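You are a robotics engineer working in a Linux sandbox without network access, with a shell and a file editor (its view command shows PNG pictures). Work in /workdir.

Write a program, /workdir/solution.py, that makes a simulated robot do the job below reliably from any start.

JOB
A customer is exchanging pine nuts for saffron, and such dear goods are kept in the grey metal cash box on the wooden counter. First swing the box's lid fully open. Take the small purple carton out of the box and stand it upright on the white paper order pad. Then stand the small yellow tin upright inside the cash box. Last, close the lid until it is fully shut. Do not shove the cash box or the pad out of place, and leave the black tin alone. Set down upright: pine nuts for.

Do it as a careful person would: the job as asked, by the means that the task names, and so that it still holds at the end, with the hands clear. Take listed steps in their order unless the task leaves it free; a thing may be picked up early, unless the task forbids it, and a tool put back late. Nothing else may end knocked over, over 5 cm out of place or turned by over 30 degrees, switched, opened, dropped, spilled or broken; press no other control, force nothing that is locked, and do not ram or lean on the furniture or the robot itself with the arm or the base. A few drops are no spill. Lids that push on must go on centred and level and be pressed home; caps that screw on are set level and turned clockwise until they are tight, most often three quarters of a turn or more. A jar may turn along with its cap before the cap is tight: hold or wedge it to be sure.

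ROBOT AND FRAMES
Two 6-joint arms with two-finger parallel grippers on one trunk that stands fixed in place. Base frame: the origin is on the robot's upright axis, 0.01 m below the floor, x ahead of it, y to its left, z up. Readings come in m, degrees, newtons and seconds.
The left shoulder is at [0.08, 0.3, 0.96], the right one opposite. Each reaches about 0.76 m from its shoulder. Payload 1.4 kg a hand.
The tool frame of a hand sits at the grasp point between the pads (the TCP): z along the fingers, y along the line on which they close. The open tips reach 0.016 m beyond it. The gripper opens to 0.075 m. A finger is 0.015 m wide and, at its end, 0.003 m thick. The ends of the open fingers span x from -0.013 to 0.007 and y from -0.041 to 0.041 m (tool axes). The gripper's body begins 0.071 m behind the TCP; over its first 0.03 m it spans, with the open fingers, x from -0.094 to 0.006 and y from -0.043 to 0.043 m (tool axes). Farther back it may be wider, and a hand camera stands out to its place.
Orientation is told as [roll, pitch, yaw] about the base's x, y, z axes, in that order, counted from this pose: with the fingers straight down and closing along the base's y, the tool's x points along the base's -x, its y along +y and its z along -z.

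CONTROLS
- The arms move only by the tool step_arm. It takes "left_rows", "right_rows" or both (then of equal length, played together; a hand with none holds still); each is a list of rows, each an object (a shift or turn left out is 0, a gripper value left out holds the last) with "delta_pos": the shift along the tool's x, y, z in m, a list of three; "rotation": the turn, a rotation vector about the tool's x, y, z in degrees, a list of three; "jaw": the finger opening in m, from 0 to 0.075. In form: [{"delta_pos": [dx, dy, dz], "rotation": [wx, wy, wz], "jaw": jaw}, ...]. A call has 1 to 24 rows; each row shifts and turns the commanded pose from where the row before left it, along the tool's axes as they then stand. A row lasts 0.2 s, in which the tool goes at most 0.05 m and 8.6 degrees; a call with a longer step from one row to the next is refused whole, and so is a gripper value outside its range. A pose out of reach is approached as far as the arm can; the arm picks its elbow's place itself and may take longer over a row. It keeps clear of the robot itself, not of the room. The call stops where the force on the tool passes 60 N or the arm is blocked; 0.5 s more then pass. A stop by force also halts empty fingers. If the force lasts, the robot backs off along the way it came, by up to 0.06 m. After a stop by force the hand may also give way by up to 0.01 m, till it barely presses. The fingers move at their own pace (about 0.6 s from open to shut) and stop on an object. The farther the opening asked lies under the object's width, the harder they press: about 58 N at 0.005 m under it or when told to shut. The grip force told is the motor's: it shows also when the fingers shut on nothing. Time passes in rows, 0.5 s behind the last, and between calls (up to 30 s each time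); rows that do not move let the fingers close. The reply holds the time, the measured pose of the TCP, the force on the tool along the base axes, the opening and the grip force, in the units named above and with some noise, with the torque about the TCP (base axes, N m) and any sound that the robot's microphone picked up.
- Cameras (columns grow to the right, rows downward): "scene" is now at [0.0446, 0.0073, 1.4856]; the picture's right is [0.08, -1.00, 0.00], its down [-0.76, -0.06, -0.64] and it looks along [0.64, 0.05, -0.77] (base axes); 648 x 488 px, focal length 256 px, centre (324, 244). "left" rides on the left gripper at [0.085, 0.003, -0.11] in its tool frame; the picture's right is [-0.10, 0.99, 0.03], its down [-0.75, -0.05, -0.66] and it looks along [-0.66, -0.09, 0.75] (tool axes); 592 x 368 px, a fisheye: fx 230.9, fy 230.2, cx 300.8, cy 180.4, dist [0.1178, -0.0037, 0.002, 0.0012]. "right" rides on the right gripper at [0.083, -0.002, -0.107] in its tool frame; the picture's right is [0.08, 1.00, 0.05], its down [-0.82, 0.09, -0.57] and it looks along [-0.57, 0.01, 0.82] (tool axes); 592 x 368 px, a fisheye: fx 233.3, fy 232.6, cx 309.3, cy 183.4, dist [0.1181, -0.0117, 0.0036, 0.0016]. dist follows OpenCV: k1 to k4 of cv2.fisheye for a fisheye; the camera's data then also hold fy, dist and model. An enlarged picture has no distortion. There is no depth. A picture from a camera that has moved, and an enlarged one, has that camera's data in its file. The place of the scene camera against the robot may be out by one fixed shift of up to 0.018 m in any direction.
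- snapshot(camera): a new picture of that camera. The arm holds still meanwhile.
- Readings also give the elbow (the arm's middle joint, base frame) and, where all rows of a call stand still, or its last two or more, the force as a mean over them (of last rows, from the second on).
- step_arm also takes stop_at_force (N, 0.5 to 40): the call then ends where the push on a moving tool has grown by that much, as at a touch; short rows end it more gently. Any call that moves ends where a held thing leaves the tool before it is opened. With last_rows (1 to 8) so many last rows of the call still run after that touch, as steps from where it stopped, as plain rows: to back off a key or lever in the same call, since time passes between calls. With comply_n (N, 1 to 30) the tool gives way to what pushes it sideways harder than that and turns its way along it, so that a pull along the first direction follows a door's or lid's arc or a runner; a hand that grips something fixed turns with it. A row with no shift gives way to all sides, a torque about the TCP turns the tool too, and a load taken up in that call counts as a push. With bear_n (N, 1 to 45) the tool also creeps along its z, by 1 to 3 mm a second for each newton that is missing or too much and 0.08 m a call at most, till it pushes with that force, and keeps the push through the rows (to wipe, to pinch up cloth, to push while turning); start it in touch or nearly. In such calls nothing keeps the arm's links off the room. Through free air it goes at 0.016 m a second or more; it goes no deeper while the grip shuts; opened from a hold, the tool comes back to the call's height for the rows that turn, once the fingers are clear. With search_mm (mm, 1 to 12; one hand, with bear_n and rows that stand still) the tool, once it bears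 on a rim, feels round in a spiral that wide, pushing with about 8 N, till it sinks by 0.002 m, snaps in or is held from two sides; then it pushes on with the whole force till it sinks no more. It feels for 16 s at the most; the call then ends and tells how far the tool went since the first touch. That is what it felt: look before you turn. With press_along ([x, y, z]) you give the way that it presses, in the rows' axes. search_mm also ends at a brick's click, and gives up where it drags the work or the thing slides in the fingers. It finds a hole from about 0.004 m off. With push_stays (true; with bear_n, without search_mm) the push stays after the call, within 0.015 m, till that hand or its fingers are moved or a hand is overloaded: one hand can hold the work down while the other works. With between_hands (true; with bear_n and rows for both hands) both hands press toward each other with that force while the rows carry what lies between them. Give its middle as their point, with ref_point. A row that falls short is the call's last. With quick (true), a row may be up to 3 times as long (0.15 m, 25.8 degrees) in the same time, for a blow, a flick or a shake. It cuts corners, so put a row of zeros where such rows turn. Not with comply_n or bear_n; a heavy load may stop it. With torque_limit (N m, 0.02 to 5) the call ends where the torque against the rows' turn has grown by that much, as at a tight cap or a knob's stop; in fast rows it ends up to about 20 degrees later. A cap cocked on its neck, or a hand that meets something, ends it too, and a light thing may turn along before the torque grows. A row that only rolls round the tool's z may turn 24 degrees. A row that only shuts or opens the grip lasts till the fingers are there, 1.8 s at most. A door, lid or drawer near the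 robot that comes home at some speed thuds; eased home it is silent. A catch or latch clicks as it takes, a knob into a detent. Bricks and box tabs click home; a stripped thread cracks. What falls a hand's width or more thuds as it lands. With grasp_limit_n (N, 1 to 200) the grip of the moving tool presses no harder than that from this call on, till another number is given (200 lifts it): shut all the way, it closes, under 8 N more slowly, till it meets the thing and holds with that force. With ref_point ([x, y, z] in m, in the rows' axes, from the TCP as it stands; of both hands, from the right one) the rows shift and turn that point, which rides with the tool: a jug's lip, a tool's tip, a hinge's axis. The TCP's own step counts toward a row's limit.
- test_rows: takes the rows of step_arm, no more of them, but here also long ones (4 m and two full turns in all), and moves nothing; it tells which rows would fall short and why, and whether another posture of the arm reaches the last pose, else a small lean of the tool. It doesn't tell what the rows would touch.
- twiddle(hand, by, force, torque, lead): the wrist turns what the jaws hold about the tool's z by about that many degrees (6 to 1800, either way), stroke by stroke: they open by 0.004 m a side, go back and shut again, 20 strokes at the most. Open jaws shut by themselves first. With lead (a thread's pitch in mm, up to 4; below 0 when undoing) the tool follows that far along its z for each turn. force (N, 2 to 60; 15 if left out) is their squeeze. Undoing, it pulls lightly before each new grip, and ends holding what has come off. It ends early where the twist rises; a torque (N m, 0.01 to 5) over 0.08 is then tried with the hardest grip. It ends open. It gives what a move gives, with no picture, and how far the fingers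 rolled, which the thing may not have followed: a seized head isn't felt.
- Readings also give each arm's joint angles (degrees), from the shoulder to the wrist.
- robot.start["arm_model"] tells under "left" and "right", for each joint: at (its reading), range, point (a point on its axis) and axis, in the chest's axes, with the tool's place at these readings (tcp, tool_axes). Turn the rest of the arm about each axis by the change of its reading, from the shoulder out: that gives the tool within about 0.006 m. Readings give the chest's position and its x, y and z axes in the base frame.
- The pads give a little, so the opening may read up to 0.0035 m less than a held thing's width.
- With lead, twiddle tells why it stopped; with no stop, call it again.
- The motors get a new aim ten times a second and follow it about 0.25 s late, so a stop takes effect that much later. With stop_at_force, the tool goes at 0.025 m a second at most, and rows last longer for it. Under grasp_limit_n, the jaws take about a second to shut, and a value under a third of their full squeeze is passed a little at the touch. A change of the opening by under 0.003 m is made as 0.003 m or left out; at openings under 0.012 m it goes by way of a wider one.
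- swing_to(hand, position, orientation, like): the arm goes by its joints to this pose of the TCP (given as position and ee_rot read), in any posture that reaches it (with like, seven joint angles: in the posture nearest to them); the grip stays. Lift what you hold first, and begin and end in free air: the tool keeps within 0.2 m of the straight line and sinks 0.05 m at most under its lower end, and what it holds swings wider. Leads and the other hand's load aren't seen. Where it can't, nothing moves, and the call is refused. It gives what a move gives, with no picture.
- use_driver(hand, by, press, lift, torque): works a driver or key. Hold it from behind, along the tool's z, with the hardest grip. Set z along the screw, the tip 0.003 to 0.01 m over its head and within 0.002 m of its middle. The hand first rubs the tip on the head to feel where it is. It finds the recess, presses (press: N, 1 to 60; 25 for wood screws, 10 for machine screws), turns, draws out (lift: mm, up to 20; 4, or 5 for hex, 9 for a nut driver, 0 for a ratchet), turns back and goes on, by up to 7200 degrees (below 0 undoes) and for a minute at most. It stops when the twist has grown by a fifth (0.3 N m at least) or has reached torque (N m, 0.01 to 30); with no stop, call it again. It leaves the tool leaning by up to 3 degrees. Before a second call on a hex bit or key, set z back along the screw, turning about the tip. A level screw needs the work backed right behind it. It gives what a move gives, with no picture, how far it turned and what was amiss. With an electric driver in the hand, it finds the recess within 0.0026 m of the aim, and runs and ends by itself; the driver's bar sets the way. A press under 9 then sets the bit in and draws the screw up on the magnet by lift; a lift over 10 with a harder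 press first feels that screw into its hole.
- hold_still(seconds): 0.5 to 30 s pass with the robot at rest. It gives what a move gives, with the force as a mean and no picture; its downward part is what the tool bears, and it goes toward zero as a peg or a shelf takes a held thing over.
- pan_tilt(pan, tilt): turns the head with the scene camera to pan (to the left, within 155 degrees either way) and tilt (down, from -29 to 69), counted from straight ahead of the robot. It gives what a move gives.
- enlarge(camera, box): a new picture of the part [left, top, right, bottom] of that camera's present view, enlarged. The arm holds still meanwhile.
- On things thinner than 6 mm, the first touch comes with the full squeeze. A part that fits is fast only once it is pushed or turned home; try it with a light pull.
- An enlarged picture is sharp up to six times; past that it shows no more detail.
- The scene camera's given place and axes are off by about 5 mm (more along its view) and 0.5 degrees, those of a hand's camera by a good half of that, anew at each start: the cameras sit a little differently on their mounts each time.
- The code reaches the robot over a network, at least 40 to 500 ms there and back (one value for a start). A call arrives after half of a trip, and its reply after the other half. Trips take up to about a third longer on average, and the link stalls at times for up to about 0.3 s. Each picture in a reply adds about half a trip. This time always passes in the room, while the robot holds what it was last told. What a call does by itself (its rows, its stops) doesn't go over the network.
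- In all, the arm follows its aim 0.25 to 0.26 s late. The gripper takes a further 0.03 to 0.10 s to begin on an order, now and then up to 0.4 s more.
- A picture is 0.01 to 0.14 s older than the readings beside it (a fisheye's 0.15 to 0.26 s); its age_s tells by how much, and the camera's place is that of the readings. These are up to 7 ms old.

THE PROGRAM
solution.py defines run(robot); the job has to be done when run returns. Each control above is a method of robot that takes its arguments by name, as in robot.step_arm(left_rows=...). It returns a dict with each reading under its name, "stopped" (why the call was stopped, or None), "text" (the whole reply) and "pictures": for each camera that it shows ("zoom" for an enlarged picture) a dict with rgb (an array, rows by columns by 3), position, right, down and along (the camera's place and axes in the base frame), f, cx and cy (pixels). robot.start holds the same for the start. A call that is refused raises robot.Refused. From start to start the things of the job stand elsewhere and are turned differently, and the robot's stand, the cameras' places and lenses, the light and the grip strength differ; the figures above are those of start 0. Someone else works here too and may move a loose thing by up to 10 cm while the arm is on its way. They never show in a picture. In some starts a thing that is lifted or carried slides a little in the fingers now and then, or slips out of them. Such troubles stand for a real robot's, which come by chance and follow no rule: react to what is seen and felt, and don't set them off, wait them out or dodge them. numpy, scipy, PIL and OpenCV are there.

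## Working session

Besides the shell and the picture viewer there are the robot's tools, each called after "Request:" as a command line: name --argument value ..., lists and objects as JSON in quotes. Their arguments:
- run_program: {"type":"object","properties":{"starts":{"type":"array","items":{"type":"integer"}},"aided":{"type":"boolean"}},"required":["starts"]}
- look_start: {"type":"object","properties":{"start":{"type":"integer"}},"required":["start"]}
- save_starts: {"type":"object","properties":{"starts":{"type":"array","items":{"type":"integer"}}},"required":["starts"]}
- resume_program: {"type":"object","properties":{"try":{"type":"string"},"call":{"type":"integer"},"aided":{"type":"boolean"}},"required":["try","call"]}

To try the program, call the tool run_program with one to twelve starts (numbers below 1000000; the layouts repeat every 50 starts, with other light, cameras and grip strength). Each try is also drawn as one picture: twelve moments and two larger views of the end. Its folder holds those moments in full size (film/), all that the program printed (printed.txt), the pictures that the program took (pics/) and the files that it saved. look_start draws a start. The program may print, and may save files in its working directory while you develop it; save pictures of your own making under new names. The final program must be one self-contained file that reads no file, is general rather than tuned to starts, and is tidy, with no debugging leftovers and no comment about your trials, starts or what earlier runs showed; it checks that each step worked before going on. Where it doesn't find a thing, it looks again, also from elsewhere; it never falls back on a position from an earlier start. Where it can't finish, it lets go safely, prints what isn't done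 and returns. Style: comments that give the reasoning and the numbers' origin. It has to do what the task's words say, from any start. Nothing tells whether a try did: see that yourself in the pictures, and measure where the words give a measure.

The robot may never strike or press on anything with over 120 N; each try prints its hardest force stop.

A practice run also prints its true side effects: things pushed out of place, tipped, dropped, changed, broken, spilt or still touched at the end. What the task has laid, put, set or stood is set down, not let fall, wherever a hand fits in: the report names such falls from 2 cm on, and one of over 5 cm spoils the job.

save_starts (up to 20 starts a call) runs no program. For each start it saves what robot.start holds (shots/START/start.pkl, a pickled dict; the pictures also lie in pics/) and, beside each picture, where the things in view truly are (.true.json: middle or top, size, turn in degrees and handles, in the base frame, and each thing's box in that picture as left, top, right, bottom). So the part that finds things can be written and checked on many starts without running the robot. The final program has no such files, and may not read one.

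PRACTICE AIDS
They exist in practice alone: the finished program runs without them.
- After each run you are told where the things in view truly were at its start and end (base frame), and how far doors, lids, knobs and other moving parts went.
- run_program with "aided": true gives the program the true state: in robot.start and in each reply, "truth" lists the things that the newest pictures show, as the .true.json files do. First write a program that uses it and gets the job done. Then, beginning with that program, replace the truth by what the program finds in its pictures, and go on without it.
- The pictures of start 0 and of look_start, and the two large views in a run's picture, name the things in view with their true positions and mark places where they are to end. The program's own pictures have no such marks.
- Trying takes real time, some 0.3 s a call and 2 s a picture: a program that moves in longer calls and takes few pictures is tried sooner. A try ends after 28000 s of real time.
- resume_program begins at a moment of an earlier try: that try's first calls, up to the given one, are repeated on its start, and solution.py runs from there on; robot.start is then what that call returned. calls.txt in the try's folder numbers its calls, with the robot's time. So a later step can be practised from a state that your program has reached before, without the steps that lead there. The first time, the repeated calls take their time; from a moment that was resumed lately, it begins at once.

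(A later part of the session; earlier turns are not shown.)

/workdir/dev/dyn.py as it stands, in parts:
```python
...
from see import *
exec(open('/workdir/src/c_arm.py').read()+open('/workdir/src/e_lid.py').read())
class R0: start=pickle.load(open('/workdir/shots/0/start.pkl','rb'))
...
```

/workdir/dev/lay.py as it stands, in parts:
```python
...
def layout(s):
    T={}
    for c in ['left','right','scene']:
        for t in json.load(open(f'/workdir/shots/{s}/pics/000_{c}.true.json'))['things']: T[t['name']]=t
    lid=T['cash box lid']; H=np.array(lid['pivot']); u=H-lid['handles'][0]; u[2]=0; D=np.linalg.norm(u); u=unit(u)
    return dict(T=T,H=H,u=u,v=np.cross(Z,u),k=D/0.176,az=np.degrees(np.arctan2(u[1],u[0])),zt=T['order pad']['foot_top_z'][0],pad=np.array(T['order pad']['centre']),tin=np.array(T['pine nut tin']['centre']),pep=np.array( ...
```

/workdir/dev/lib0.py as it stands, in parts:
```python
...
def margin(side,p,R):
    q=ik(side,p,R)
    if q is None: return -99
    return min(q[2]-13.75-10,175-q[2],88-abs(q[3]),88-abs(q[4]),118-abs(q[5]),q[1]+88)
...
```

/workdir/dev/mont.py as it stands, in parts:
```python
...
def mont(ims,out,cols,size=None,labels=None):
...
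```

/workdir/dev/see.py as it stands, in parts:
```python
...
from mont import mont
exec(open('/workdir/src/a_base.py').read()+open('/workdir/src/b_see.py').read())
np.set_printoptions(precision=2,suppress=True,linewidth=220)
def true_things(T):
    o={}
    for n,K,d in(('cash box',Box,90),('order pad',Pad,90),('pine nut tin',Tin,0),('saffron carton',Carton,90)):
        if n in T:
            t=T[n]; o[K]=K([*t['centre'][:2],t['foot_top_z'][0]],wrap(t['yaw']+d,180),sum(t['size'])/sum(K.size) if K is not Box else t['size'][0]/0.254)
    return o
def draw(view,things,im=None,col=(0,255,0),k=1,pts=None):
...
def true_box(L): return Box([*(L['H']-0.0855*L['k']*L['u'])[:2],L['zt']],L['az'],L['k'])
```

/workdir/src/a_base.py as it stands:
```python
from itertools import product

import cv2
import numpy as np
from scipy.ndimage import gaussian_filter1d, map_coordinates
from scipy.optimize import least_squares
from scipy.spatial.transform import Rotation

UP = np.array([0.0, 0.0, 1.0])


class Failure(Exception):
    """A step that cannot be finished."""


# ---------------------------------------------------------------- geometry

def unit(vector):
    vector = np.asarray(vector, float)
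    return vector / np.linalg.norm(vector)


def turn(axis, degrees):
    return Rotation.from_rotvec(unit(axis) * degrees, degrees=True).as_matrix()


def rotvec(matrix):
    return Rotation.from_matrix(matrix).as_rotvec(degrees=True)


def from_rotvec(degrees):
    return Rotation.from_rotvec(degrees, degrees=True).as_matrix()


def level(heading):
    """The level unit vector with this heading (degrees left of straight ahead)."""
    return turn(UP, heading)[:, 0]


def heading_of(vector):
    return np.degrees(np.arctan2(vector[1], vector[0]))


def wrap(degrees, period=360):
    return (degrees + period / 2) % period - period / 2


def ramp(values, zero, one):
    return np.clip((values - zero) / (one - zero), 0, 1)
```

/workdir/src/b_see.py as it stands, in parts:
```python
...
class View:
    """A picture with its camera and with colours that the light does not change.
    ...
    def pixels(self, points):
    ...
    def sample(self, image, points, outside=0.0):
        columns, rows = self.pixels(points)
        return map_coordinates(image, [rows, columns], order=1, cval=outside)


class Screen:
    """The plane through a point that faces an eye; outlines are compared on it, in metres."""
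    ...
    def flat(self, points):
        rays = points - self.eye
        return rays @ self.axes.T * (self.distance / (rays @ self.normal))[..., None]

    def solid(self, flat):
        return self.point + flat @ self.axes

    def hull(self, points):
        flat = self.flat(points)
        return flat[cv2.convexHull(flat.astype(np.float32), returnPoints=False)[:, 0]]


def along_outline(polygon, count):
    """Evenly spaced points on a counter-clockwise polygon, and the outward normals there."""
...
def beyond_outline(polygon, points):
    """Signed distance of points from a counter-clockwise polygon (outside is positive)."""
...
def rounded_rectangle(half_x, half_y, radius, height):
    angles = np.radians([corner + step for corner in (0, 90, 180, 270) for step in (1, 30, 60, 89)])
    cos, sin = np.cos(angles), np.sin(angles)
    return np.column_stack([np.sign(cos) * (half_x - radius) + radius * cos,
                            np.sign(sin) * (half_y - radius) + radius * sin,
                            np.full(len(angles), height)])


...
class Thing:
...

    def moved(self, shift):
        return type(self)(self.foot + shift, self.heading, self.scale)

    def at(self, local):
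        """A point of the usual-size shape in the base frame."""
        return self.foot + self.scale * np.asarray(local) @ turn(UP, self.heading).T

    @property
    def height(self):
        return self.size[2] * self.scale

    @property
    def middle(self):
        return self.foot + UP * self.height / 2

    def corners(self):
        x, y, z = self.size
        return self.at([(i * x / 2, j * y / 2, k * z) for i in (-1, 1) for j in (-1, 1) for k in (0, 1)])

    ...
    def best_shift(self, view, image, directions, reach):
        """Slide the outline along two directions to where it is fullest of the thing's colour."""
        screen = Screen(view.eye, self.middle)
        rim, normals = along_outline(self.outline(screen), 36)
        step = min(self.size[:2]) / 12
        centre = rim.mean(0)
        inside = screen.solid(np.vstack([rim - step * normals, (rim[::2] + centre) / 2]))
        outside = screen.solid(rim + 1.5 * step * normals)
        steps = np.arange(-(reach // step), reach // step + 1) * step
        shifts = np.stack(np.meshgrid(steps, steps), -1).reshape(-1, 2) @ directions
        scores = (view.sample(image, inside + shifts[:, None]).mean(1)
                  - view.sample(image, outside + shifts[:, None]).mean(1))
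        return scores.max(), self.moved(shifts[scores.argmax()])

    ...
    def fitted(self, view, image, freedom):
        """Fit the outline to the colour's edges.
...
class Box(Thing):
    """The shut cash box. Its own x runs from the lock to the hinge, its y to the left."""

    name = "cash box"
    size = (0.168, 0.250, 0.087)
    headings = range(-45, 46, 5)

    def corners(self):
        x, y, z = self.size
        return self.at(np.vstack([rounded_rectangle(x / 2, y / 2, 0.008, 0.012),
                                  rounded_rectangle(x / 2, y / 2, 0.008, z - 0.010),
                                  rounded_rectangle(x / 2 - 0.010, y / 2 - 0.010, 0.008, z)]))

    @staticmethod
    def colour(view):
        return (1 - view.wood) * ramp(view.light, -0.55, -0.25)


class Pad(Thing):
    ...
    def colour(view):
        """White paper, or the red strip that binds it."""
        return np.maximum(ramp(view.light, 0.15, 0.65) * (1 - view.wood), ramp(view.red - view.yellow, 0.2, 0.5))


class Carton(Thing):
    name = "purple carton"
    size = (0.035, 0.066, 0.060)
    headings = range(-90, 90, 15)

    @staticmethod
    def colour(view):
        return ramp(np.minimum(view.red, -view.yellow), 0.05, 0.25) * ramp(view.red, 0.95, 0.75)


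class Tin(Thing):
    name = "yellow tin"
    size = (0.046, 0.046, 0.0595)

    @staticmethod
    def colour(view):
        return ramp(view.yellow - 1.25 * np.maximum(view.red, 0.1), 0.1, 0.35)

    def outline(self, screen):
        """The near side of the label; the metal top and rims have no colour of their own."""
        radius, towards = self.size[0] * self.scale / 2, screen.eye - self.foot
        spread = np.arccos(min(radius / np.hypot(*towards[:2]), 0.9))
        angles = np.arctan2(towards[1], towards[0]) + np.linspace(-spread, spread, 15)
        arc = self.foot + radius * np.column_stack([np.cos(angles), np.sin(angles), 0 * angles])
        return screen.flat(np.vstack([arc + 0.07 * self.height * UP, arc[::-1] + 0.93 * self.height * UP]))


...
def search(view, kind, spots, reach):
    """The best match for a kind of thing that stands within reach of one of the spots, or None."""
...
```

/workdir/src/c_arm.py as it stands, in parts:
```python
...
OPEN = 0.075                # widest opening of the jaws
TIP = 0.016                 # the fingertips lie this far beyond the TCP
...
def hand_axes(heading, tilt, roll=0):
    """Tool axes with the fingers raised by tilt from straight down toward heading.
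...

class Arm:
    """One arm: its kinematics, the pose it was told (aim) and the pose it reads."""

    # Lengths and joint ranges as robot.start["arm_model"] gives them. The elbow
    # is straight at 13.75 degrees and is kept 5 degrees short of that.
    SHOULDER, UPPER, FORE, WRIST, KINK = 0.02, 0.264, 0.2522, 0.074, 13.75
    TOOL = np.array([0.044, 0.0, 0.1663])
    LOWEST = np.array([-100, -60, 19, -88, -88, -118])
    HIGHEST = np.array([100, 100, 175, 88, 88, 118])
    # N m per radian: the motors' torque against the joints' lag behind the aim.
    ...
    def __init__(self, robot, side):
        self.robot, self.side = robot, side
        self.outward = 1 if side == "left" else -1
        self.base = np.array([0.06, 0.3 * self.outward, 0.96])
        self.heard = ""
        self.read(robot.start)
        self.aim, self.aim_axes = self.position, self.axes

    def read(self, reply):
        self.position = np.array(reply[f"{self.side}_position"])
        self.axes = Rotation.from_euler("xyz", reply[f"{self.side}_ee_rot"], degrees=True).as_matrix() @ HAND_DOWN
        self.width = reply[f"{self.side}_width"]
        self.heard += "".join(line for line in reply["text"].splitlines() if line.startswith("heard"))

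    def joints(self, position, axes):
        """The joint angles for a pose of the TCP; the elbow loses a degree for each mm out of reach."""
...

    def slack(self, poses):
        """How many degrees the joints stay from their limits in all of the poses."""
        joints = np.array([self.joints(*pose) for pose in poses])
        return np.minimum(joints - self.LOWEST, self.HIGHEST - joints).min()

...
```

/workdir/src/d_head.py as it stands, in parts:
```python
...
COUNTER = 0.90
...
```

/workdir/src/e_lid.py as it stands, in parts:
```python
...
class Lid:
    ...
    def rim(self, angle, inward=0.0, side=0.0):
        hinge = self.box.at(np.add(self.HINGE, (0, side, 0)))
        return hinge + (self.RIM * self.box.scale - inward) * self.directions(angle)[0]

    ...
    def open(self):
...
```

```bash
cd /workdir; python - <<'E'
import re
p='src/b_see.py'; s=open(p).read()
s=s.replace('''        inside = screen.solid(np.vstack([rim - step * normals, (rim[::2] + centre) / 2]))
        outside = screen.solid(rim + 1.5 * step * normals)
''','''        inside, outside = np.vstack([rim - step * normals, (rim[::2] + centre) / 2]), rim + 1.5 * step * normals
        # The upper part counts more, since the box's wall may hide the lower one.
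        weights = 1 + (inside[:, 1] - centre[1]) / np.ptp(rim[:, 1])
''').replace('''        scores = (view.sample(image, inside + shifts[:, None]).mean(1)
                  - view.sample(image, outside + shifts[:, None]).mean(1))
''','''        scores = (view.sample(image, screen.solid(inside) + shifts[:, None]) @ weights / weights.sum()
                  - view.sample(image, screen.solid(outside) + shifts[:, None]).mean(1))
''')
s=s.replace('''    @property
    def height(self):''','''    def covers(self, points, margin=0.0):
        """Whether the points lie over the thing's footprint, by at least the margin."""
        local = (points - self.foot) @ turn(UP, self.heading)
        return bool((abs(local[..., :2]) < np.multiply(self.size[:2], self.scale / 2) - margin).all())

    @property
    def height(self):''')
s=s.replace('''    name = "purple carton"
    size = (0.035, 0.066, 0.060)
    headings = range(-90, 90, 15)
''','''    name = "purple carton"
    size = (0.035, 0.066, 0.060)
    headings = range(-90, 90, 15)
    least_score = 0.25
    squeeze = 10

    def holds(self):
        """The headings from which a hand can take it, each with the width between the jaws."""
        return [(self.heading + 90 * quarter, self.size[1 - quarter % 2] * self.scale) for quarter in range(4)]
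''')
s=s.replace('''    size = (0.046, 0.046, 0.0595)
''','''    size = (0.046, 0.046, 0.0595)
    squeeze = 25

    def holds(self):
        return [(heading, self.size[0] * self.scale) for heading in range(-105, 106, 15)]
''')
s=s.replace('''    headings = range(-45, 46, 5)
''','''    headings = range(-45, 46, 5)
    HINGE = np.array([0.0855, 0, 0.055])
    STOP = 105

    def opened(self):
        """Points on the walls and on the lid at its stop."""
        walls = along_outline(rounded_rectangle(0.082, 0.123, 0.002, 0)[:, :2], 100)[0]
        lid = grid(np.linspace(-0.09, 0.08, 15), np.linspace(-0.127, 0.127, 21), (self.HINGE[2], self.size[2]))
        return self.at([*((x, y, z) for x, y in walls for z in (0, 0.03, self.HINGE[2])),
                        *(self.HINGE + (lid - self.HINGE) @ turn([0, 1, 0], self.STOP).T)])
''')
open(p,'w').write(s)
p='src/a_base.py'; s=open(p).read()
s=s.rstrip('\n')+'''


def grid(xs, ys, zs):
    return np.array(list(product(xs, ys, zs)), float)


'''
open(p,'w').write(s)
p='src/c_arm.py'; s=open(p).read()
s=s.replace('''class Arm:
''','''def hand_gap(points, position, axes, opening):
    """How far a hand stays from the points; the parts behind the fingers count 1 cm larger than they are."""
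    local = (points - position) @ axes
    x, y, back = local[:, 0], abs(local[:, 1]), -local[:, 2]
    half_width = np.interp(back, (-TIP, 0.02, 0.07, 0.11, 0.14), (0.003, 0.011, 0.035, 0.035, 0.02)) + opening / 2
    bulge = np.interp(back, (-TIP, 0.02, 0.06), (0.013, 0.035, 0.104))
    body = np.max([-TIP - back, back - 0.28, y - half_width, x - 0.007, -x - bulge], axis=0)
    camera = np.linalg.norm([x - np.clip(x, 0, 0.085), y, back - 0.115], axis=0) - 0.03
    return min(body.min(), camera.min())


class Arm:
''').replace('''        self.heard = ""
        self.read(robot.start)''','''        self.heard = ""
        # Where this arm finds things, less where the head camera sees them.
        self.offset = self.doubted_offset = np.zeros(3)
        self.read(robot.start)''')
s=s.replace('''    def slack(self, poses):''','''    def bearing_of(self, point):
        return heading_of(point - self.base)

    def slack(self, poses):''')
open(p,'w').write(s)
E
cat > src/f_carry.py <<'E'
# ---------------------------------------------------------------- carrying things

BITE = 0.02                 # the TCP goes this far below a thing's top: above its middle, so that it hangs plumb
LIFT = 0.085                # carried things clear the tins and the box's wall (0.06) though the arm sags


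def clutter(view, box, known):
    """Points that other things right of the box may fill, as far as one picture tells.

    They stand where neither wood nor a known thing shows, are as high as a tin
    at least, and may reach up for as long as no wood shows behind them.
    """
    heights = COUNTER + np.arange(0, 0.25, 0.03)
    nearest = min(points[:, 0].min() for points in known) - 0.03
    points = grid(np.arange(nearest, 0.85, 0.012), np.arange(-0.55, box.foot[1], 0.012), heights)
    filled = view.sample(cv2.blur(view.wood, (5, 5)), points) < 0.3
    for thing in known:
        screen = Screen(view.eye, thing.mean(0))
        filled[filled] = beyond_outline(screen.hull(thing), screen.flat(points[filled])) > 0.008
    columns = np.logical_and.accumulate(filled.reshape(-1, len(heights)), axis=1)
    columns[:, :3] = columns[:, :1]
    return points[columns.ravel()]


def pose_of(stance):
    """A stance is the TCP's x, y and z with the hand's heading and tilt."""
    return stance[:3], hand_axes(*stance[3:])


def shifted(stance, by):
    return stance + [*by, 0, 0]


class Trip:
    """One way for an arm to take a thing and stand it on one of some spots. Lower costs are better."""

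    HOPELESS = 100

    def __init__(self, arm, thing, hold, tilt, obstacles):
        self.arm, self.thing, self.obstacles = arm, thing, obstacles
        heading, self.width = hold
        self.rise = (thing.height - BITE) * UP
        bearing = arm.bearing_of(thing.foot)
        self.pick = np.array([*(thing.foot + self.rise), bearing + wrap(heading - bearing), tilt])
        # Wide jaws forgive more error of aim, narrow ones fit in beside a wall.
        self.cost, self.opening = min((self.strain(self.pick, opening) + 800 * (self.width + 0.03 - opening), opening)
                                      for opening in np.minimum(self.width + np.array([0.012, 0.02, 0.03]), OPEN))
        self.place = None

    def strain(self, stance, opening):
        """The cost of going down to a stance: joints near their limits, things near the hand, awkward angles."""
        arm, bearing = self.arm, self.arm.bearing_of(stance[:3])
        slack = [arm.slack([pose_of(shifted(stance, arm.offset + spare * level(bearing) + height * UP))
                            for height in (-0.01, LIFT)]) for spare in (0.005, 0.025)]
        if slack[0] < 1:
            return np.inf
        gap = min(hand_gap(self.obstacles, *pose_of(shifted(stance, height * UP)), opening) for height in (0, LIFT))
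        return (8 * ramp(slack[0], 8, 0) + 12 * ramp(slack[1], 5, -20) + 10 * ramp(gap, 0.025, 0)
                + 3000 * max(0.004 - gap, 0) + 0.2 * abs(stance[4] - 25) + 0.04 * abs(stance[3] - bearing))

    def aim_at(self, spots):
        """Choose the spot (the first is the most wanted) and the hand's heading there; its tilt has to stay."""
        stances = [np.array([*(spot + self.rise), self.arm.bearing_of(spot) + swerve, self.pick[4]])
                   for spot in spots for swerve in range(-60, 61, 20)]
        costs = [self.strain(stance, self.opening) + 100 * np.linalg.norm(stance[:2] - spots[0][:2])
                 for stance in stances]
        self.place = stances[np.argmin(costs)]
        self.cost += min(costs)


def best_trip(arms, thing, spots, obstacles):
    trips = [min((Trip(arm, thing, hold, tilt, obstacles) for hold in thing.holds()), key=lambda trip: trip.cost)
             for arm in arms for tilt in (10, 18, 25, 32, 40, 48, 55)]
    for trip in trips:
        if trip.cost < np.inf:
            trip.aim_at(spots)
    return min(trips, key=lambda trip: trip.cost)


E
cat > dev/t17.py <<'E'
from dyn import *
import time
exec(open('/workdir/src/d_head.py').read()+open('/workdir/src/f_carry.py').read())
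A=[Arm(R0,'left'),Arm(R0,'right')]
def d(t): return f"{t.arm.side[0]} w{t.width*1000:.0f}/{t.opening*1000:.0f} h{t.pick[3]:.0f} t{t.pick[4]:.0f} >{t.place[3] if t.place is not None else 0:.0f} c{t.cost:.0f}"
for s in range(50):
    L=layout(s); T=true_things(L['T']); box=true_box(L); dz=(COUNTER-L['zt'])*UP
    box=box.moved(dz); pad,tin=T[Pad].moved(dz),T[Tin].moved(dz); car=T[Carton].moved(dz) if Carton in T else Carton(box.at((-0.02,0,0.004)),box.heading,1)
    pep=Tin([*L['pep'][:2],COUNTER])
    t0=time.time()
    ob=np.vstack([box.opened(),tin.corners(),pep.corners()])
    a=best_trip(A,car,[pad.foot+0.008*UP],ob); out=f"{s} box {box.foot[0]:.2f} {box.foot[1]:.2f} {box.heading:.0f} | {d(a)}"
    if a.cost>50:
        b=best_trip(A[:1],car,box.at([(-0.015,-0.055,0.004)]),ob); c2=Carton(b.place[:3]-b.rise,car.heading+b.place[3]-b.pick[3],car.scale)
        out+=f" RELAY {d(b)} ; {d(best_trip(A,c2,[pad.foot+0.008*UP],ob))}"
    ob=np.vstack([box.opened(),Carton(pad.foot+0.008*UP,100).corners(),pep.corners()])
    c=best_trip(A,tin,box.at(grid((-0.005,-0.025),(0,-0.03,-0.06),[0.004])),ob)
    print(out,'| tin',d(c),np.round((c.place[:3]-box.foot)@turn(UP,box.heading)*1000)[:2] if c.place is not None else '',f"{time.time()-t0:.1f}s")
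E
python dev/t17.py
```

```text
0 box 0.51 0.06 -8 | r w66/75 h-8 t55 >35 c46 | tin r w45/75 h15 t48 >19 c17 [-5.  0.] 1.0s
1 box 0.53 0.05 6 | r w63/75 h6 t55 >7 c31 | tin r w45/75 h15 t48 >18 c17 [-26.   0.] 1.1s
2 box 0.61 0.17 -13 | l w66/75 h-12 t10 >0 cinf RELAY l w66/75 h-12 t48 >-20 c29 ; l w66/75 h-20 t10 >0 cinf | tin l w45/75 h-45 t40 >-14 c8 [-26.   0.] 1.3s
3 box 0.51 0.12 1 | l w64/75 h1 t10 >0 cinf RELAY l w64/75 h1 t32 >-8 c23 ; r w34/64 h82 t55 >14 c23 | tin l w45/75 h-45 t48 >-2 c10 [-5. -0.] 1.3s
4 box 0.66 0.17 0 | l w67/75 h0 t10 >0 cinf RELAY l w67/75 h0 t55 >-18 c38 ; l w67/75 h-18 t10 >0 cinf | tin l w46/75 h-60 t55 >-13 c20 [-5.  0.] 1.1s
5 box 0.46 0.09 14 | r w68/75 h14 t48 >38 c30 | tin r w47/75 h30 t40 >22 c12 [ -5. -30.] 1.2s
6 box 0.51 0.05 21 | r w66/75 h21 t48 >49 c29 | tin r w45/75 h-0 t48 >18 c11 [-5.  0.] 1.0s
7 box 0.59 0.03 5 | r w65/75 h5 t55 >-11 c38 | tin r w45/75 h-60 t55 >10 c20 [ -5. -28.] 0.9s
8 box 0.54 0.05 9 | r w64/75 h9 t55 >46 c37 | tin r w45/75 h15 t48 >17 c16 [-26.   0.] 1.0s
9 box 0.57 -0.01 -12 | r w67/75 h-12 t55 >-1 c40 | tin l w46/75 h-60 t48 >-12 c15 [-26.  -0.] 1.1s
10 box 0.56 0.04 -10 | l w68/75 h-10 t10 >0 cinf RELAY l w68/75 h-10 t48 >-33 c32 ; r w36/66 h57 t48 >8 c20 | tin l w45/75 h-60 t48 >-8 c14 [-5. -0.] 1.4s
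11 box 0.63 0.18 -6 | l w65/75 h-7 t10 >0 cinf RELAY l w65/75 h-7 t48 >-18 c28 ; l w65/75 h-18 t10 >0 cinf | tin l w45/75 h-15 t55 >-12 c18 [-5.  0.] 1.1s
12 box 0.57 -0.02 -9 | r w68/75 h-8 t55 >-61 c37 | tin r w45/75 h15 t48 >10 c12 [-5.  0.] 1.0s
13 box 0.55 0.10 17 | r w68/75 h17 t55 >-52 c58 RELAY l w68/75 h17 t48 >-8 c34 ; l w68/75 h-8 t10 >0 cinf | tin l w46/75 h-60 t55 >17 c17 [-5.  0.] 1.3s
14 box 0.56 -0.04 5 | r w63/75 h5 t48 >23 c32 | tin r w47/75 h0 t40 >6 c12 [-26. -31.] 1.0s
15 box 0.49 0.12 -1 | l w66/75 h-1 t10 >0 cinf RELAY l w66/75 h-1 t32 >-9 c23 ; r w35/65 h81 t55 >14 c20 | tin l w48/75 h-45 t48 >-2 c13 [-5.  0.] 1.4s
16 box 0.55 -0.02 -7 | r w65/75 h-7 t48 >2 c30 | tin r w44/74 h15 t48 >10 c17 [-5. -0.] 0.9s
17 box 0.60 0.07 0 | l w66/75 h-0 t10 >0 cinf RELAY l w66/75 h-0 t55 >-8 c37 ; l w66/75 h-8 t10 >0 cinf | tin r w46/75 h-0 t55 >11 c33 [-25. -61.] 1.1s
18 box 0.59 0.09 0 | l w67/75 h-0 t10 >0 cinf RELAY l w67/75 h-0 t48 >-27 c33 ; r w36/66 h63 t55 >10 c40 | tin l w47/75 h-45 t48 >-2 c12 [-5. -0.] 1.3s
19 box 0.57 0.12 14 | l w68/75 h14 t10 >0 cinf RELAY l w36/66 h-76 t48 >-25 c58 ; l w68/75 h65 t10 >0 cinf | tin l w46/75 h-30 t40 >-0 c8 [-5. -0.] 1.3s
20 box 0.58 0.02 2 | r w65/75 h2 t55 >4 c32 | tin r w44/74 h15 t48 >10 c18 [-26. -31.] 1.0s
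21 box 0.60 0.10 1 | l w67/75 h1 t10 >0 cinf RELAY l w67/75 h1 t48 >-26 c34 ; l w67/75 h-26 t10 >0 cinf | tin l w45/75 h-15 t48 >-1 c12 [-5. -0.] 1.2s
22 box 0.57 0.09 11 | l w68/75 h11 t10 >0 cinf RELAY l w68/75 h11 t48 >-7 c34 ; l w68/75 h-7 t10 >0 cinf | tin l w45/75 h-45 t40 >-22 c9 [-5.  0.] 1.3s
23 box 0.56 -0.03 -4 | r w65/75 h-4 t48 >3 c27 | tin r w48/75 h30 t40 >7 c14 [-25. -30.] 1.1s
24 box 0.54 0.07 -1 | r w68/75 h-2 t55 >-16 c51 RELAY l w68/75 h-2 t40 >-31 c30 ; r w36/66 h59 t48 >-16 c69 | tin r w46/75 h75 t55 >18 c20 [-5. -0.] 1.2s
25 box 0.57 0.03 6 | r w63/75 h6 t55 >48 c36 | tin r w46/75 h15 t48 >31 c17 [ -5. -29.] 0.9s
26 box 0.58 0.15 -2 | l w66/75 h-2 t10 >0 cinf RELAY l w66/75 h-2 t40 >-22 c29 ; l w66/75 h-22 t10 >0 cinf | tin l w48/75 h-45 t48 >-16 c12 [-5.  0.] 1.2s
27 box 0.51 -0.08 4 | r w66/75 h4 t40 >-6 c24 | tin r w45/75 h15 t32 >26 c3 [-5.  0.] 1.1s
28 box 0.56 0.04 6 | r w63/75 h6 t55 >9 c31 | tin l w48/75 h-15 t48 >-8 c15 [-5.  0.] 1.0sTraceback (most recent call last):
  File "/workdir/dev/t17.py", line 14, in <module>
    b=best_trip(A[:1],car,box.at([(-0.015,-0.055,0.004)]),ob); c2=Carton(b.place[:3]-b.rise,car.heading+b.place[3]-b.pick[3],car.scale)
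                                                                         ~~~~~~~^^^^
TypeError: 'NoneType' object is not subscriptable
```

```bash
cd /workdir; python - <<'E'
p='src/a_base.py'; s=open(p).read()
s=s.replace('''def turn(axis, degrees):
    return Rotation.from_rotvec(unit(axis) * degrees, degrees=True).as_matrix()


''','').replace('''    return Rotation.from_rotvec(degrees, degrees=True).as_matrix()
''','''    return cv2.Rodrigues(np.radians(degrees))[0]


def turn(axis, degrees):
    return from_rotvec(unit(axis) * degrees)
''').replace('''    return turn(UP, heading)[:, 0]
''','''    return np.array([np.cos(np.radians(heading)), np.sin(np.radians(heading)), 0])
''').replace("from itertools import product","from collections import namedtuple\nfrom itertools import product")
open(p,'w').write(s)
p='src/f_carry.py'; s=open(p).read()
s=s[:s.index('def clutter')]+'''TILTS = (10, 18, 25, 32, 39, 45, 50, 55)     # beyond 55 degrees the hand's camera would touch the counter

# A stance is the TCP's x, y and z with the hand's heading and tilt.
Grip = namedtuple("Grip", "cost arm stance width opening")


def pose_of(stance):
    return stance[:3], hand_axes(*stance[3:])


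def shifted(stance, by):
    return stance + [*by, 0, 0]


def within_reach(arm, stance):
    """The stance, drawn toward the shoulder as far as the elbow needs."""
    while arm.joints(*pose_of(stance))[2] < arm.LOWEST[2] + 8:
        stance = shifted(stance, -0.003 * level(arm.bearing_of(stance[:3])))
    return stance


class Room:
    """What stands on the counter, as a cloud of points, and how a hand can get in between."""

    def __init__(self, view, box, solids, harmless):
        """solids and harmless are lists of the points of known things."""
        heights = COUNTER + np.arange(0, 0.25, 0.03)
        nearest = min(points[:, 0].min() for points in solids + harmless)
        bare = cv2.blur(view.wood, (5, 5))
        # Unknown things stand where neither wood nor a known thing shows. They are as high
        # as a tin at least, and may reach up for as long as no wood shows behind them.
        points = grid(np.arange(nearest - 0.05, 0.85, 0.012), np.arange(-0.55, box.foot[1], 0.012), heights)
        filled = view.sample(bare, points) < 0.3
        for known in solids + harmless:
            screen = Screen(view.eye, known.mean(0))
            filled[filled] = beyond_outline(screen.hull(known), screen.flat(points[filled])) > 0.008
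        columns = np.logical_and.accumulate(filled.reshape(-1, len(heights)), axis=1)
        columns[:, :3] = columns[:, :1]
        self.points = np.vstack([points[columns.ravel()], *solids])
        disc = np.array([radius * level(angle) for radius in (0.015, 0.035, 0.055) for angle in range(0, 360, 20)])
        spots = grid(np.arange(nearest, 0.62, 0.04), np.arange(-0.3, box.foot[1], 0.04), [COUNTER])
        self.free_spots = spots[(view.sample(bare, spots[:, None] + disc) > 0.5).all(1)]

    def strain(self, arm, stance, opening):
        """The cost of going down to a stance: joints near their limits, things near the hand, awkward angles."""
        bearing, own = arm.bearing_of(stance[:3]), shifted(stance, arm.offset)
        slack = arm.slack([pose_of(shifted(own, 0.035 * UP))])
        if slack < 2:
            return np.inf
        high = within_reach(arm, shifted(own, LIFT * UP))
        slack = min(slack, arm.slack([pose_of(own), pose_of(high)]))
        if slack < 2:
            return np.inf
        spare = arm.slack([pose_of(shifted(own, 0.035 * UP + 0.02 * level(bearing)))])
        near = self.points[np.linalg.norm(self.points - stance[:3], axis=1) < 0.3] + arm.offset
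        gap = min(hand_gap(near, *pose_of(each), opening) for each in (own, high))
        return (8 * ramp(slack, 8, 0) + 12 * ramp(spare, 5, -20) + 10 * ramp(gap, 0.025, 0)
                + 3000 * max(0.004 - gap, 0) + 0.2 * abs(stance[4] - 25) + 0.04 * abs(stance[3] - bearing))

    def grips(self, arms, things):
        """For each arm, tilt and gripped width: the cheapest grip on any of the things, the first being preferred."""
        best = {}
        for arm, thing, tilt in product(arms, things, TILTS):
            bearing = arm.bearing_of(thing.foot)
            for heading, width in thing.holds():
                stance = np.array([*(thing.foot + (thing.height - BITE) * UP), bearing + wrap(heading - bearing), tilt])
                # Wide jaws forgive more error of aim, narrow ones fit in beside a wall.
                for opening in {min(width + play, OPEN) for play in (0.012, 0.026)}:
                    cost = (self.strain(arm, stance, opening) + 400 * (width + 0.026 - opening)
                            + 100 * np.linalg.norm(thing.foot - things[0].foot))
                    if cost < (best[arm, tilt, width].cost if (arm, tilt, width) in best else np.inf):
                        best[arm, tilt, width] = Grip(cost, arm, stance, width, opening)
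        return best

    def plan(self, arms, thing, goals, stops):
        """The grips with which to take the thing and to set it down.

        It goes to one of the goals, or else to a stop from which the other
        hand, or the same in a better posture, can take it on. The hand's tilt
        has to stay the same on the way, as the thing is to stay upright.
        """
        def standing(spots):
            return self.grips(arms, [type(thing)(spot, heading, thing.scale)
                                     for spot in spots for heading in thing.headings])

        def trip(starts, ends):
            return min(((starts[key].cost + ends[key].cost, starts[key], ends[key]) for key in starts if key in ends),
                       key=lambda option: option[0], default=(np.inf, None, None))

        here, there = self.grips(arms, [thing]), standing(goals)
        best = trip(here, there)
        self.info = f"direct {best[0]:.0f}"
        for stop in stops if best[0] > 40 else ():
            between = standing([stop])
            first = trip(here, between)
            cost = first[0] + trip(between, there)[0] + 10
            if cost < best[0]:
                best = cost, *first[1:]
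                self.second = trip(between, there)
        return best


'''
open(p,'w').write(s)
E
cat > dev/t17.py <<'E'
from dyn import *
import time
from multiprocessing import Pool
exec(open('/workdir/src/d_head.py').read()+open('/workdir/src/f_carry.py').read())
A=[Arm(R0,'left'),Arm(R0,'right')]
def d(t,box):
    c,a,b=t
    if a is None: return 'NONE'
    l=(b.stance[:3]-box.foot)@turn(UP,box.heading)*100
    return f"{a.arm.side[0]} w{a.width*1000:.0f} t{a.stance[4]:.0f} h{a.stance[3]:.0f}>{b.stance[3]:.0f} @{l[0]:.0f},{l[1]:.0f} c{a.cost:.0f}+{b.cost:.0f}"
def one(s):
    L=layout(s); T=true_things(L['T']); box=true_box(L); dz=(COUNTER-L['zt'])*UP
    box=box.moved(dz); pad,tin=T[Pad].moved(dz),T[Tin].moved(dz); car=T[Carton].moved(dz) if Carton in T else Carton(box.at((-0.02,0,0.004)),box.heading,1)
    pep=Tin([*L['pep'][:2],COUNTER]); t0=time.time()
    def room(*o):
        r=Room.__new__(Room); r.points=np.vstack([box.opened(),*[t.corners() for t in o]]); r.second=None; return r
    sp=grid(np.arange(min(tin.foot[0]-.02,box.corners()[:,0].min()),0.62,0.04),np.arange(-0.3,box.foot[1],0.04),[COUNTER])
    sp=[p for p in sp if not any(t.covers(p,-0.055) for t in (box,pad,tin,pep,tin.moved([.04,0,0]),pep.moved([.04,-.02,0])))]
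    stops=sp+[box.at((-0.02,-0.055,0.004))]
    r=room(tin,pep); a=r.plan(A,car,[pad.foot+0.008*UP],stops); out=f"{s} n{len(sp)} {r.info}: {d(a,box)}"+(' ; '+d(r.second,box) if r.second else '')
    r=room(Carton(pad.foot+0.008*UP,100),pep); a=r.plan(A,tin,box.at(grid((-0.005,-0.025),(0,-0.03,-0.06),[0.004])),stops)
    return out+f" | {d(a,box)}"+(' ; '+d(r.second,box) if r.second else '')+f" {time.time()-t0:.0f}s"
if __name__=='__main__':
    for o in Pool(4).imap(one,range(50)): print(o)
E
nproc; time python dev/t17.py
```

```text
2
0 n8 direct 29: r w66 t50 h-8>45 @14,-20 c14+15 | r w45 t39 h0>15 @-0,-3 c4+8 6s
1 n5 direct 21: r w63 t45 h6>15 @6,-29 c11+10 | r w45 t39 h15>15 @-3,0 c3+7 6s
2 n21 direct inf: l w66 t32 h-12>-45 @-18,-19 c8+8 ; r w35 t32 h45>15 @4,-31 c1+7 | l w45 t32 h-45>-15 @-3,0 c2+4 30s
3 n3 direct 35: r w64 t55 h1>15 @8,-29 c23+12 | l w45 t39 h-45>-15 @-0,-0 c3+3 6s
4 n14 direct inf: l w67 t45 h0>-30 @-19,-11 c12+11 ; r w35 t55 h45>45 @0,-23 c6+20 | l w46 t45 h-45>-0 @-3,0 c8+7 18s
5 n8 direct 22: r w68 t39 h14>15 @7,-24 c12+11 | r w47 t39 h30>30 @-0,0 c3+3 7s
6 n5 direct 21: r w66 t39 h21>45 @-5,-27 c10+11 | r w45 t39 h-0>30 @-0,0 c3+3 6s
7 n1 direct 25: r w65 t50 h5>0 @3,-24 c13+12 | r w45 t50 h-45>15 @-0,-0 c7+7 4s
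8 n0 direct 25: r w64 t45 h9>15 @-3,-30 c11+14 | r w45 t39 h15>15 @-3,-3 c3+8 6s
9 n11 direct 27: r w67 t50 h-12>-0 @9,-29 c15+12 | l w46 t45 h-60>-15 @-1,-0 c4+7 6s
10 n3 direct 33: r w68 t55 h-10>60 @5,-27 c18+16 | l w45 t45 h-60>-15 @-1,-0 c4+7 6s
11 n0 direct inf: NONE | l w45 t50 h-15>-15 @-1,0 c6+9 4s
12 n4 direct 27: r w68 t45 h-8>-60 @2,-29 c13+14 | r w45 t45 h15>0 @-0,0 c4+5 4s
13 n10 direct 29: r w68 t50 h17>60 @-7,-32 c14+15 | l w46 t50 h-60>15 @-0,0 c5+8 5s
14 n0 direct 21: r w63 t45 h5>30 @5,-24 c10+11 | r w47 t39 h0>15 @-1,-0 c3+4 4s
15 n4 direct 37: r w66 t55 h-1>15 @11,-29 c24+14 | l w48 t39 h-45>-15 @-0,0 c3+3 4s
16 n2 direct 22: r w65 t45 h-7>-0 @12,-25 c12+10 | r w44 t39 h-0>15 @-0,-0 c6+4 5s
17 n2 direct inf: l w66 t45 h-0>-15 @-2,-6 c12+14 ; r w35 t50 h15>30 @5,-33 c11+6 | r w46 t50 h-0>30 @-3,-3 c5+16 6s
18 n10 direct inf: l w67 t39 h-0>-30 @-15,-3 c11+10 ; r w36 t45 h45>15 @6,-29 c4+4 | l w47 t39 h-45>-15 @-0,-0 c3+3 18s
19 n8 direct 138: l w36 t39 h-76>-45 @-18,-18 c22+3 ; r w36 t32 h30>15 @-8,-26 c1+1 | l w46 t32 h-30>-15 @-0,0 c2+2 13s
20 n9 direct 25: r w65 t50 h2>0 @5,-28 c14+11 | r w44 t39 h15>15 @-3,-3 c3+11 3s
21 n11 direct inf: l w67 t39 h1>-45 @-16,-19 c11+10 ; r w36 t50 h30>15 @5,-23 c5+5 | l w45 t39 h-0>-15 @-0,-0 c4+3 18s
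22 n16 direct 31: r w68 t55 h11>0 @2,-35 c17+14 | l w45 t39 h-45>0 @-0,0 c3+4 4s
23 n6 direct 20: r w65 t39 h-4>-0 @5,-23 c10+9 | r w48 t39 h30>15 @-1,0 c3+3 5s
24 n0 direct 32: r w68 t55 h-2>-15 @7,-33 c17+14 | r w46 t45 h75>30 @-0,-0 c6+7 4s
25 n5 direct 22: r w63 t45 h6>60 @-3,-26 c11+12 | r w46 t45 h15>15 @-0,-0 c4+6 4s
26 n12 direct inf: NONE | l w48 t45 h-45>-15 @-0,0 c4+4 18s
27 n6 direct 18: r w66 t32 h4>-0 @4,-28 c9+8 | r w45 t25 h15>15 @-0,0 c0+0 4s
28 n2 direct 21: r w63 t45 h6>15 @-1,-26 c11+10 | l w48 t39 h-15>-15 @-0,0 c5+3 4s
29 n10 direct inf: l w63 t55 h8>-45 @-17,-22 c43+12 ; r w33 t55 h15>-0 @-1,-31 c6+8 | l w47 t50 h-30>-0 @-3,-0 c5+12 14s
30 n7 direct 84: l w64 t25 h-21>-30 @-2,-5 c6+10 ; r w34 t55 h45>30 @19,-17 c14+12 | l w46 t39 h-45>-15 @-0,0 c3+3 10s
31 n2 direct inf: l w64 t39 h-13>-30 @-7,-21 c9+11 ; r w34 t50 h0>30 @14,-24 c6+6 | l w47 t55 h-45>-15 @-0,0 c6+9 6s
32 n3 direct 44: l w64 t39 h-18>-15 @-15,-8 c9+10 ; r w34 t32 h-15>-0 @10,-30 c4+1 | l w48 t45 h-30>-15 @-1,0 c6+6 7s
33 n8 direct 20: r w63 t45 h21>15 @-10,-21 c11+10 | l w45 t39 h-45>0 @-0,0 c3+4 4s
34 n0 direct 29: r w67 t45 h8>0 @7,-21 c12+17 | r w48 t39 h-0>15 @-1,0 c3+3 5s
35 n7 direct 25: r w68 t45 h-1>-0 @2,-29 c13+12 | l w47 t39 h-60>-15 @-0,0 c3+3 7s
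36 n9 direct inf: l w63 t32 h-2>-45 @-18,-9 c8+7 ; r w33 t39 h45>-0 @4,-29 c3+3 | l w46 t32 h-45>-15 @-0,-0 c2+2 19s
37 n1 direct 24: r w68 t39 h9>-30 @-4,-31 c12+12 | r w45 t39 h-0>30 @-0,-0 c4+3 5s
38 n3 direct 16: r w64 t32 h15>-0 @-5,-26 c8+8 | r w46 t32 h30>15 @-3,0 c2+4 6s
39 n5 direct 20: r w66 t39 h7>0 @5,-30 c11+10 | r w45 t39 h15>15 @-0,0 c3+4 4s
40 n2 direct 40: r w65 t55 h-13>45 @11,-20 c26+14 | l w48 t45 h-45>-15 @-1,0 c4+6 6s
41 n3 direct 36: r w66 t55 h-14>60 @16,-16 c18+18 | r w45 t32 h15>15 @-0,0 c1+3 5s
42 n3 direct inf: l w63 t39 h4>-30 @-10,-22 c9+9 ; r w33 t45 h30>-15 @5,-35 c4+5 | l w46 t45 h-45>0 @-0,0 c11+5 11s
43 n0 direct 27: r w66 t45 h6>15 @0,-24 c12+15 | r w47 t50 h0>15 @-0,-0 c5+6 3s
44 n11 direct inf: l w67 t45 h-6>-45 @-15,-25 c11+11 ; r w35 t55 h30>15 @6,-24 c6+18 | l w45 t45 h-15>-15 @-0,0 c4+4 14s
45 n6 direct 30: r w66 t55 h-20>0 @11,-23 c17+13 | r w46 t32 h30>45 @-1,-6 c2+10 5s
46 n7 direct inf: l w67 t50 h-3>-45 @-8,-21 c14+16 ; r w36 t55 h15>15 @11,-24 c6+12 | r w47 t50 h75>15 @-3,-3 c11+15 9s
47 n14 direct 28: l w66 t55 h-23>-30 @4,-21 c15+13 | l w47 t32 h-30>-15 @-2,0 c1+3 5s
48 n8 direct 23: r w66 t45 h-1>0 @6,-28 c12+11 | r w46 t39 h15>15 @-0,-0 c3+4 4s
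49 n2 direct 19: r w64 t39 h12>30 @0,-25 c10+10 | r w48 t39 h15>15 @-2,0 c3+6 3s
real	1m37.278s
user	3m11.596s
sys	0m0.127s
```

```bash
cd /workdir; cat > dev/t18.py <<'E'
from dyn import *
exec(open('/workdir/src/d_head.py').read()+open('/workdir/src/f_carry.py').read())
ims=[];S=[int(a) for a in sys.argv[1:]]
for s in S:
    st=pickle.load(open(f'/workdir/shots/{s}/start.pkl','rb')); v=View(st['pictures']['scene'])
    spots = [(x, y, COUNTER) for x in np.arange(0.33, 0.8, 0.12) for y in np.arange(-0.5, 0.3, 0.12)]
    box,pad,tin=[search(v,K,spots,0.06).fitted(v,K.colour(v),(0.02,0.02,1e-5,10,0.04))[0] for K in (Box,Pad,Tin)]
    r=Room(v,box,[box.corners(),tin.corners()],[pad.corners()])
    k=3; im=draw(v,[box,pad,tin],k=k)
    for p in r.points[r.points[:,2]==COUNTER]: cv2.circle(im,tuple(np.int32(np.array(v.pixels(p))*k)),1,(0,0,255),-1)
    for p in r.free_spots: cv2.circle(im,tuple(np.int32(np.array(v.pixels(p))*k)),3,(255,255,0),-1)
    u,w=np.int32(np.array(v.pixels((box.foot+pad.foot)/2))*k); ims.append(im[w-190:w+210,u-290:u+270])
    print(s,'pad',pad.foot,pad.heading,np.linalg.norm((pad.foot-[.06,-.3,0])[:2]),'tin',tin.foot)
mont(ims,'pics/m.png',3,None,S)
E
python dev/t18.py 11 26 4 29 19 46
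```

```text
11 pad [ 0.66 -0.17  0.9 ] -82.63329061677429 0.6162681062393806 tin [ 0.57 -0.03  0.9 ]
26 pad [ 0.69 -0.14  0.9 ] -1.3078317584257217 0.6477286539595547 tin [ 0.44 -0.12  0.9 ]
4 pad [ 0.68 -0.06  0.9 ] 31.897366939302376 0.6637553725011572 tin [ 0.5  -0.12  0.9 ]Traceback (most recent call last):
  File "/workdir/dev/t18.py", line 7, in <module>
    box,pad,tin=[search(v,K,spots,0.06).fitted(v,K.colour(v),(0.02,0.02,1e-5,10,0.04))[0] for K in (Box,Pad,Tin)]
                 ^^^^^^^^^^^^^^^^^^^^^^^^^^^^^
AttributeError: 'NoneType' object has no attribute 'fitted'
```

View /workdir/pics/m.png

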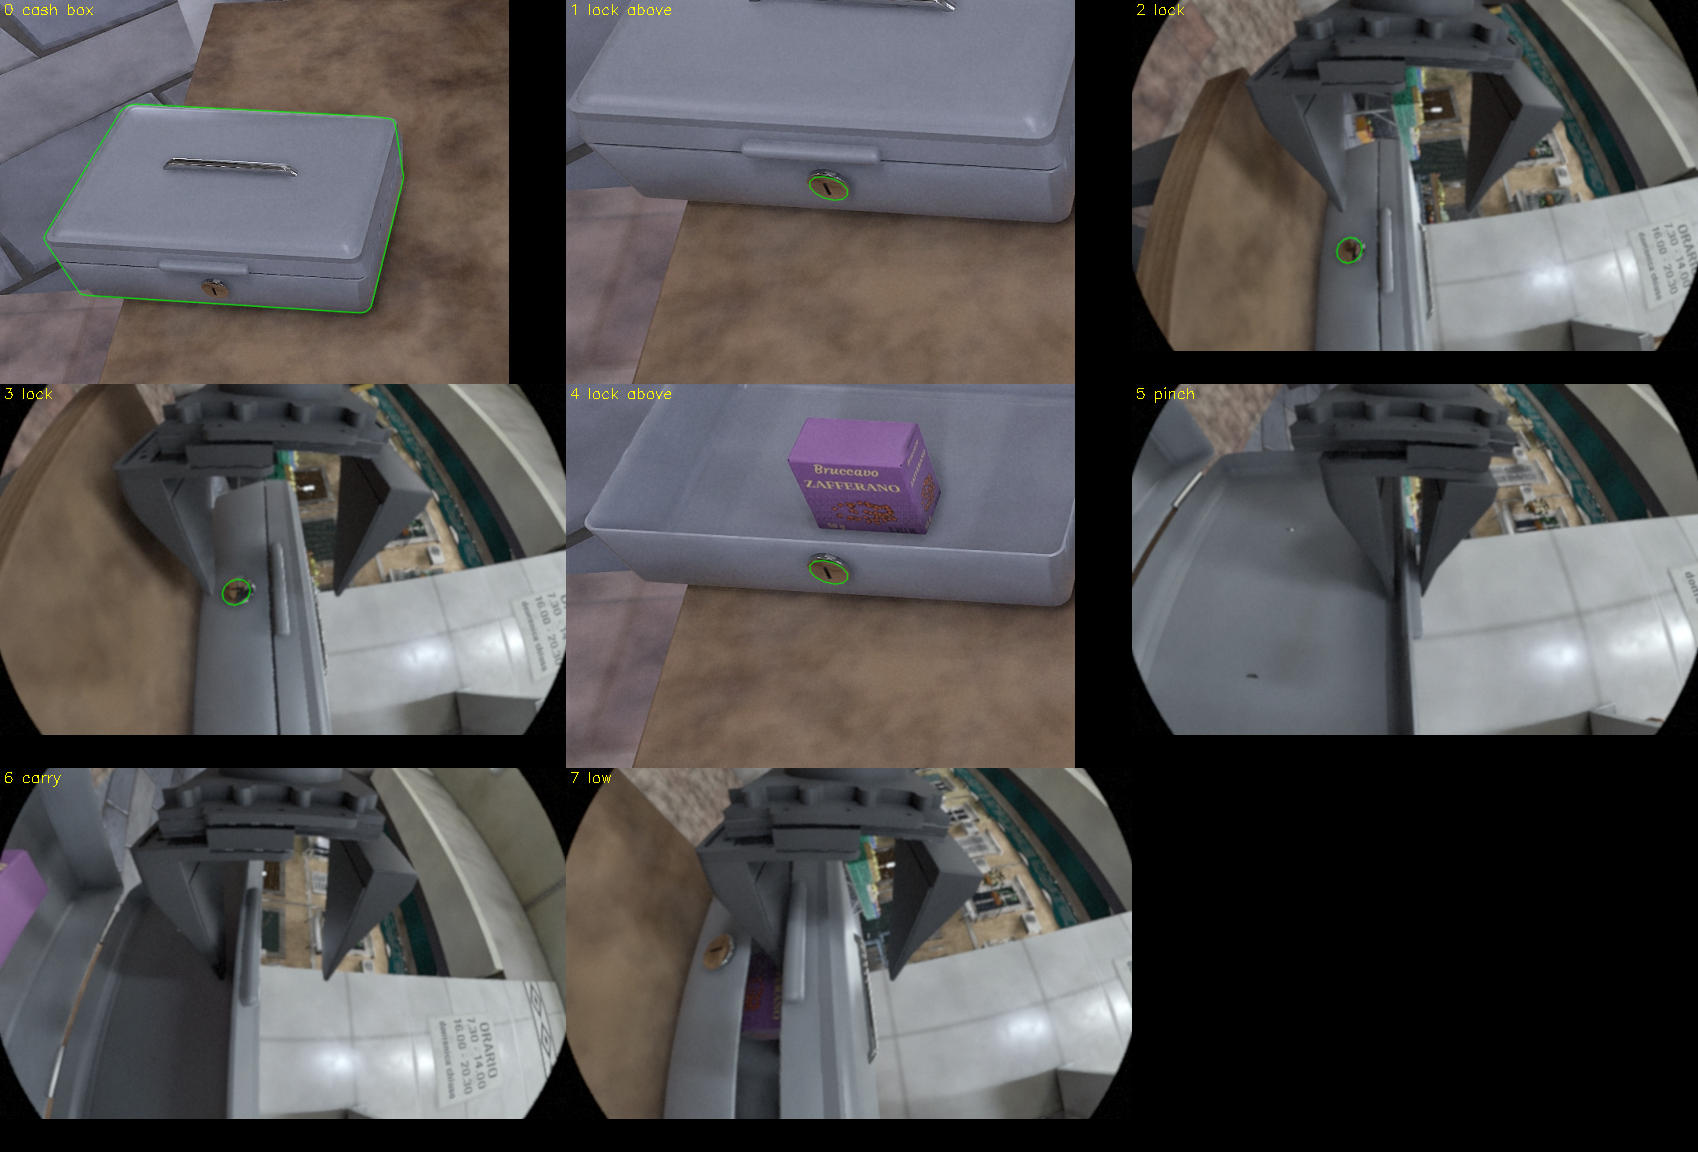

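```bash
cd /workdir; python - <<'E'
p='dev/t18.py'; s=open(p).read()
s=s.replace("[search(v,K,spots,0.06).fitted","[(search(v,K,spots,0.06) or true_things(layout(s)['T'])[K]).fitted")
open(p,'w').write(s)
E
python dev/t18.py 11 26 4 29 19 46
```

```text
11 pad [ 0.66 -0.17  0.9 ] -82.63329061677429 0.6162681062393806 tin [ 0.57 -0.03  0.9 ]
26 pad [ 0.69 -0.14  0.9 ] -1.3078317584257217 0.6477286539595547 tin [ 0.44 -0.12  0.9 ]
4 pad [ 0.68 -0.06  0.9 ] 31.897366939302376 0.6637553725011572 tin [ 0.5  -0.12  0.9 ]
29 pad [ 0.7  -0.21  0.9 ] 17.33063266129767 0.6503979896667009 tin [0.51 0.02 0.9 ]
19 pad [ 0.55 -0.16  0.9 ] 71.21710329061496 0.5066161525585867 tin [0.41 0.05 0.9 ]
46 pad [ 0.69 -0.17  0.9 ] 2.118964887046917 0.6469267059306129 tin [ 0.57 -0.1   0.9 ]
```

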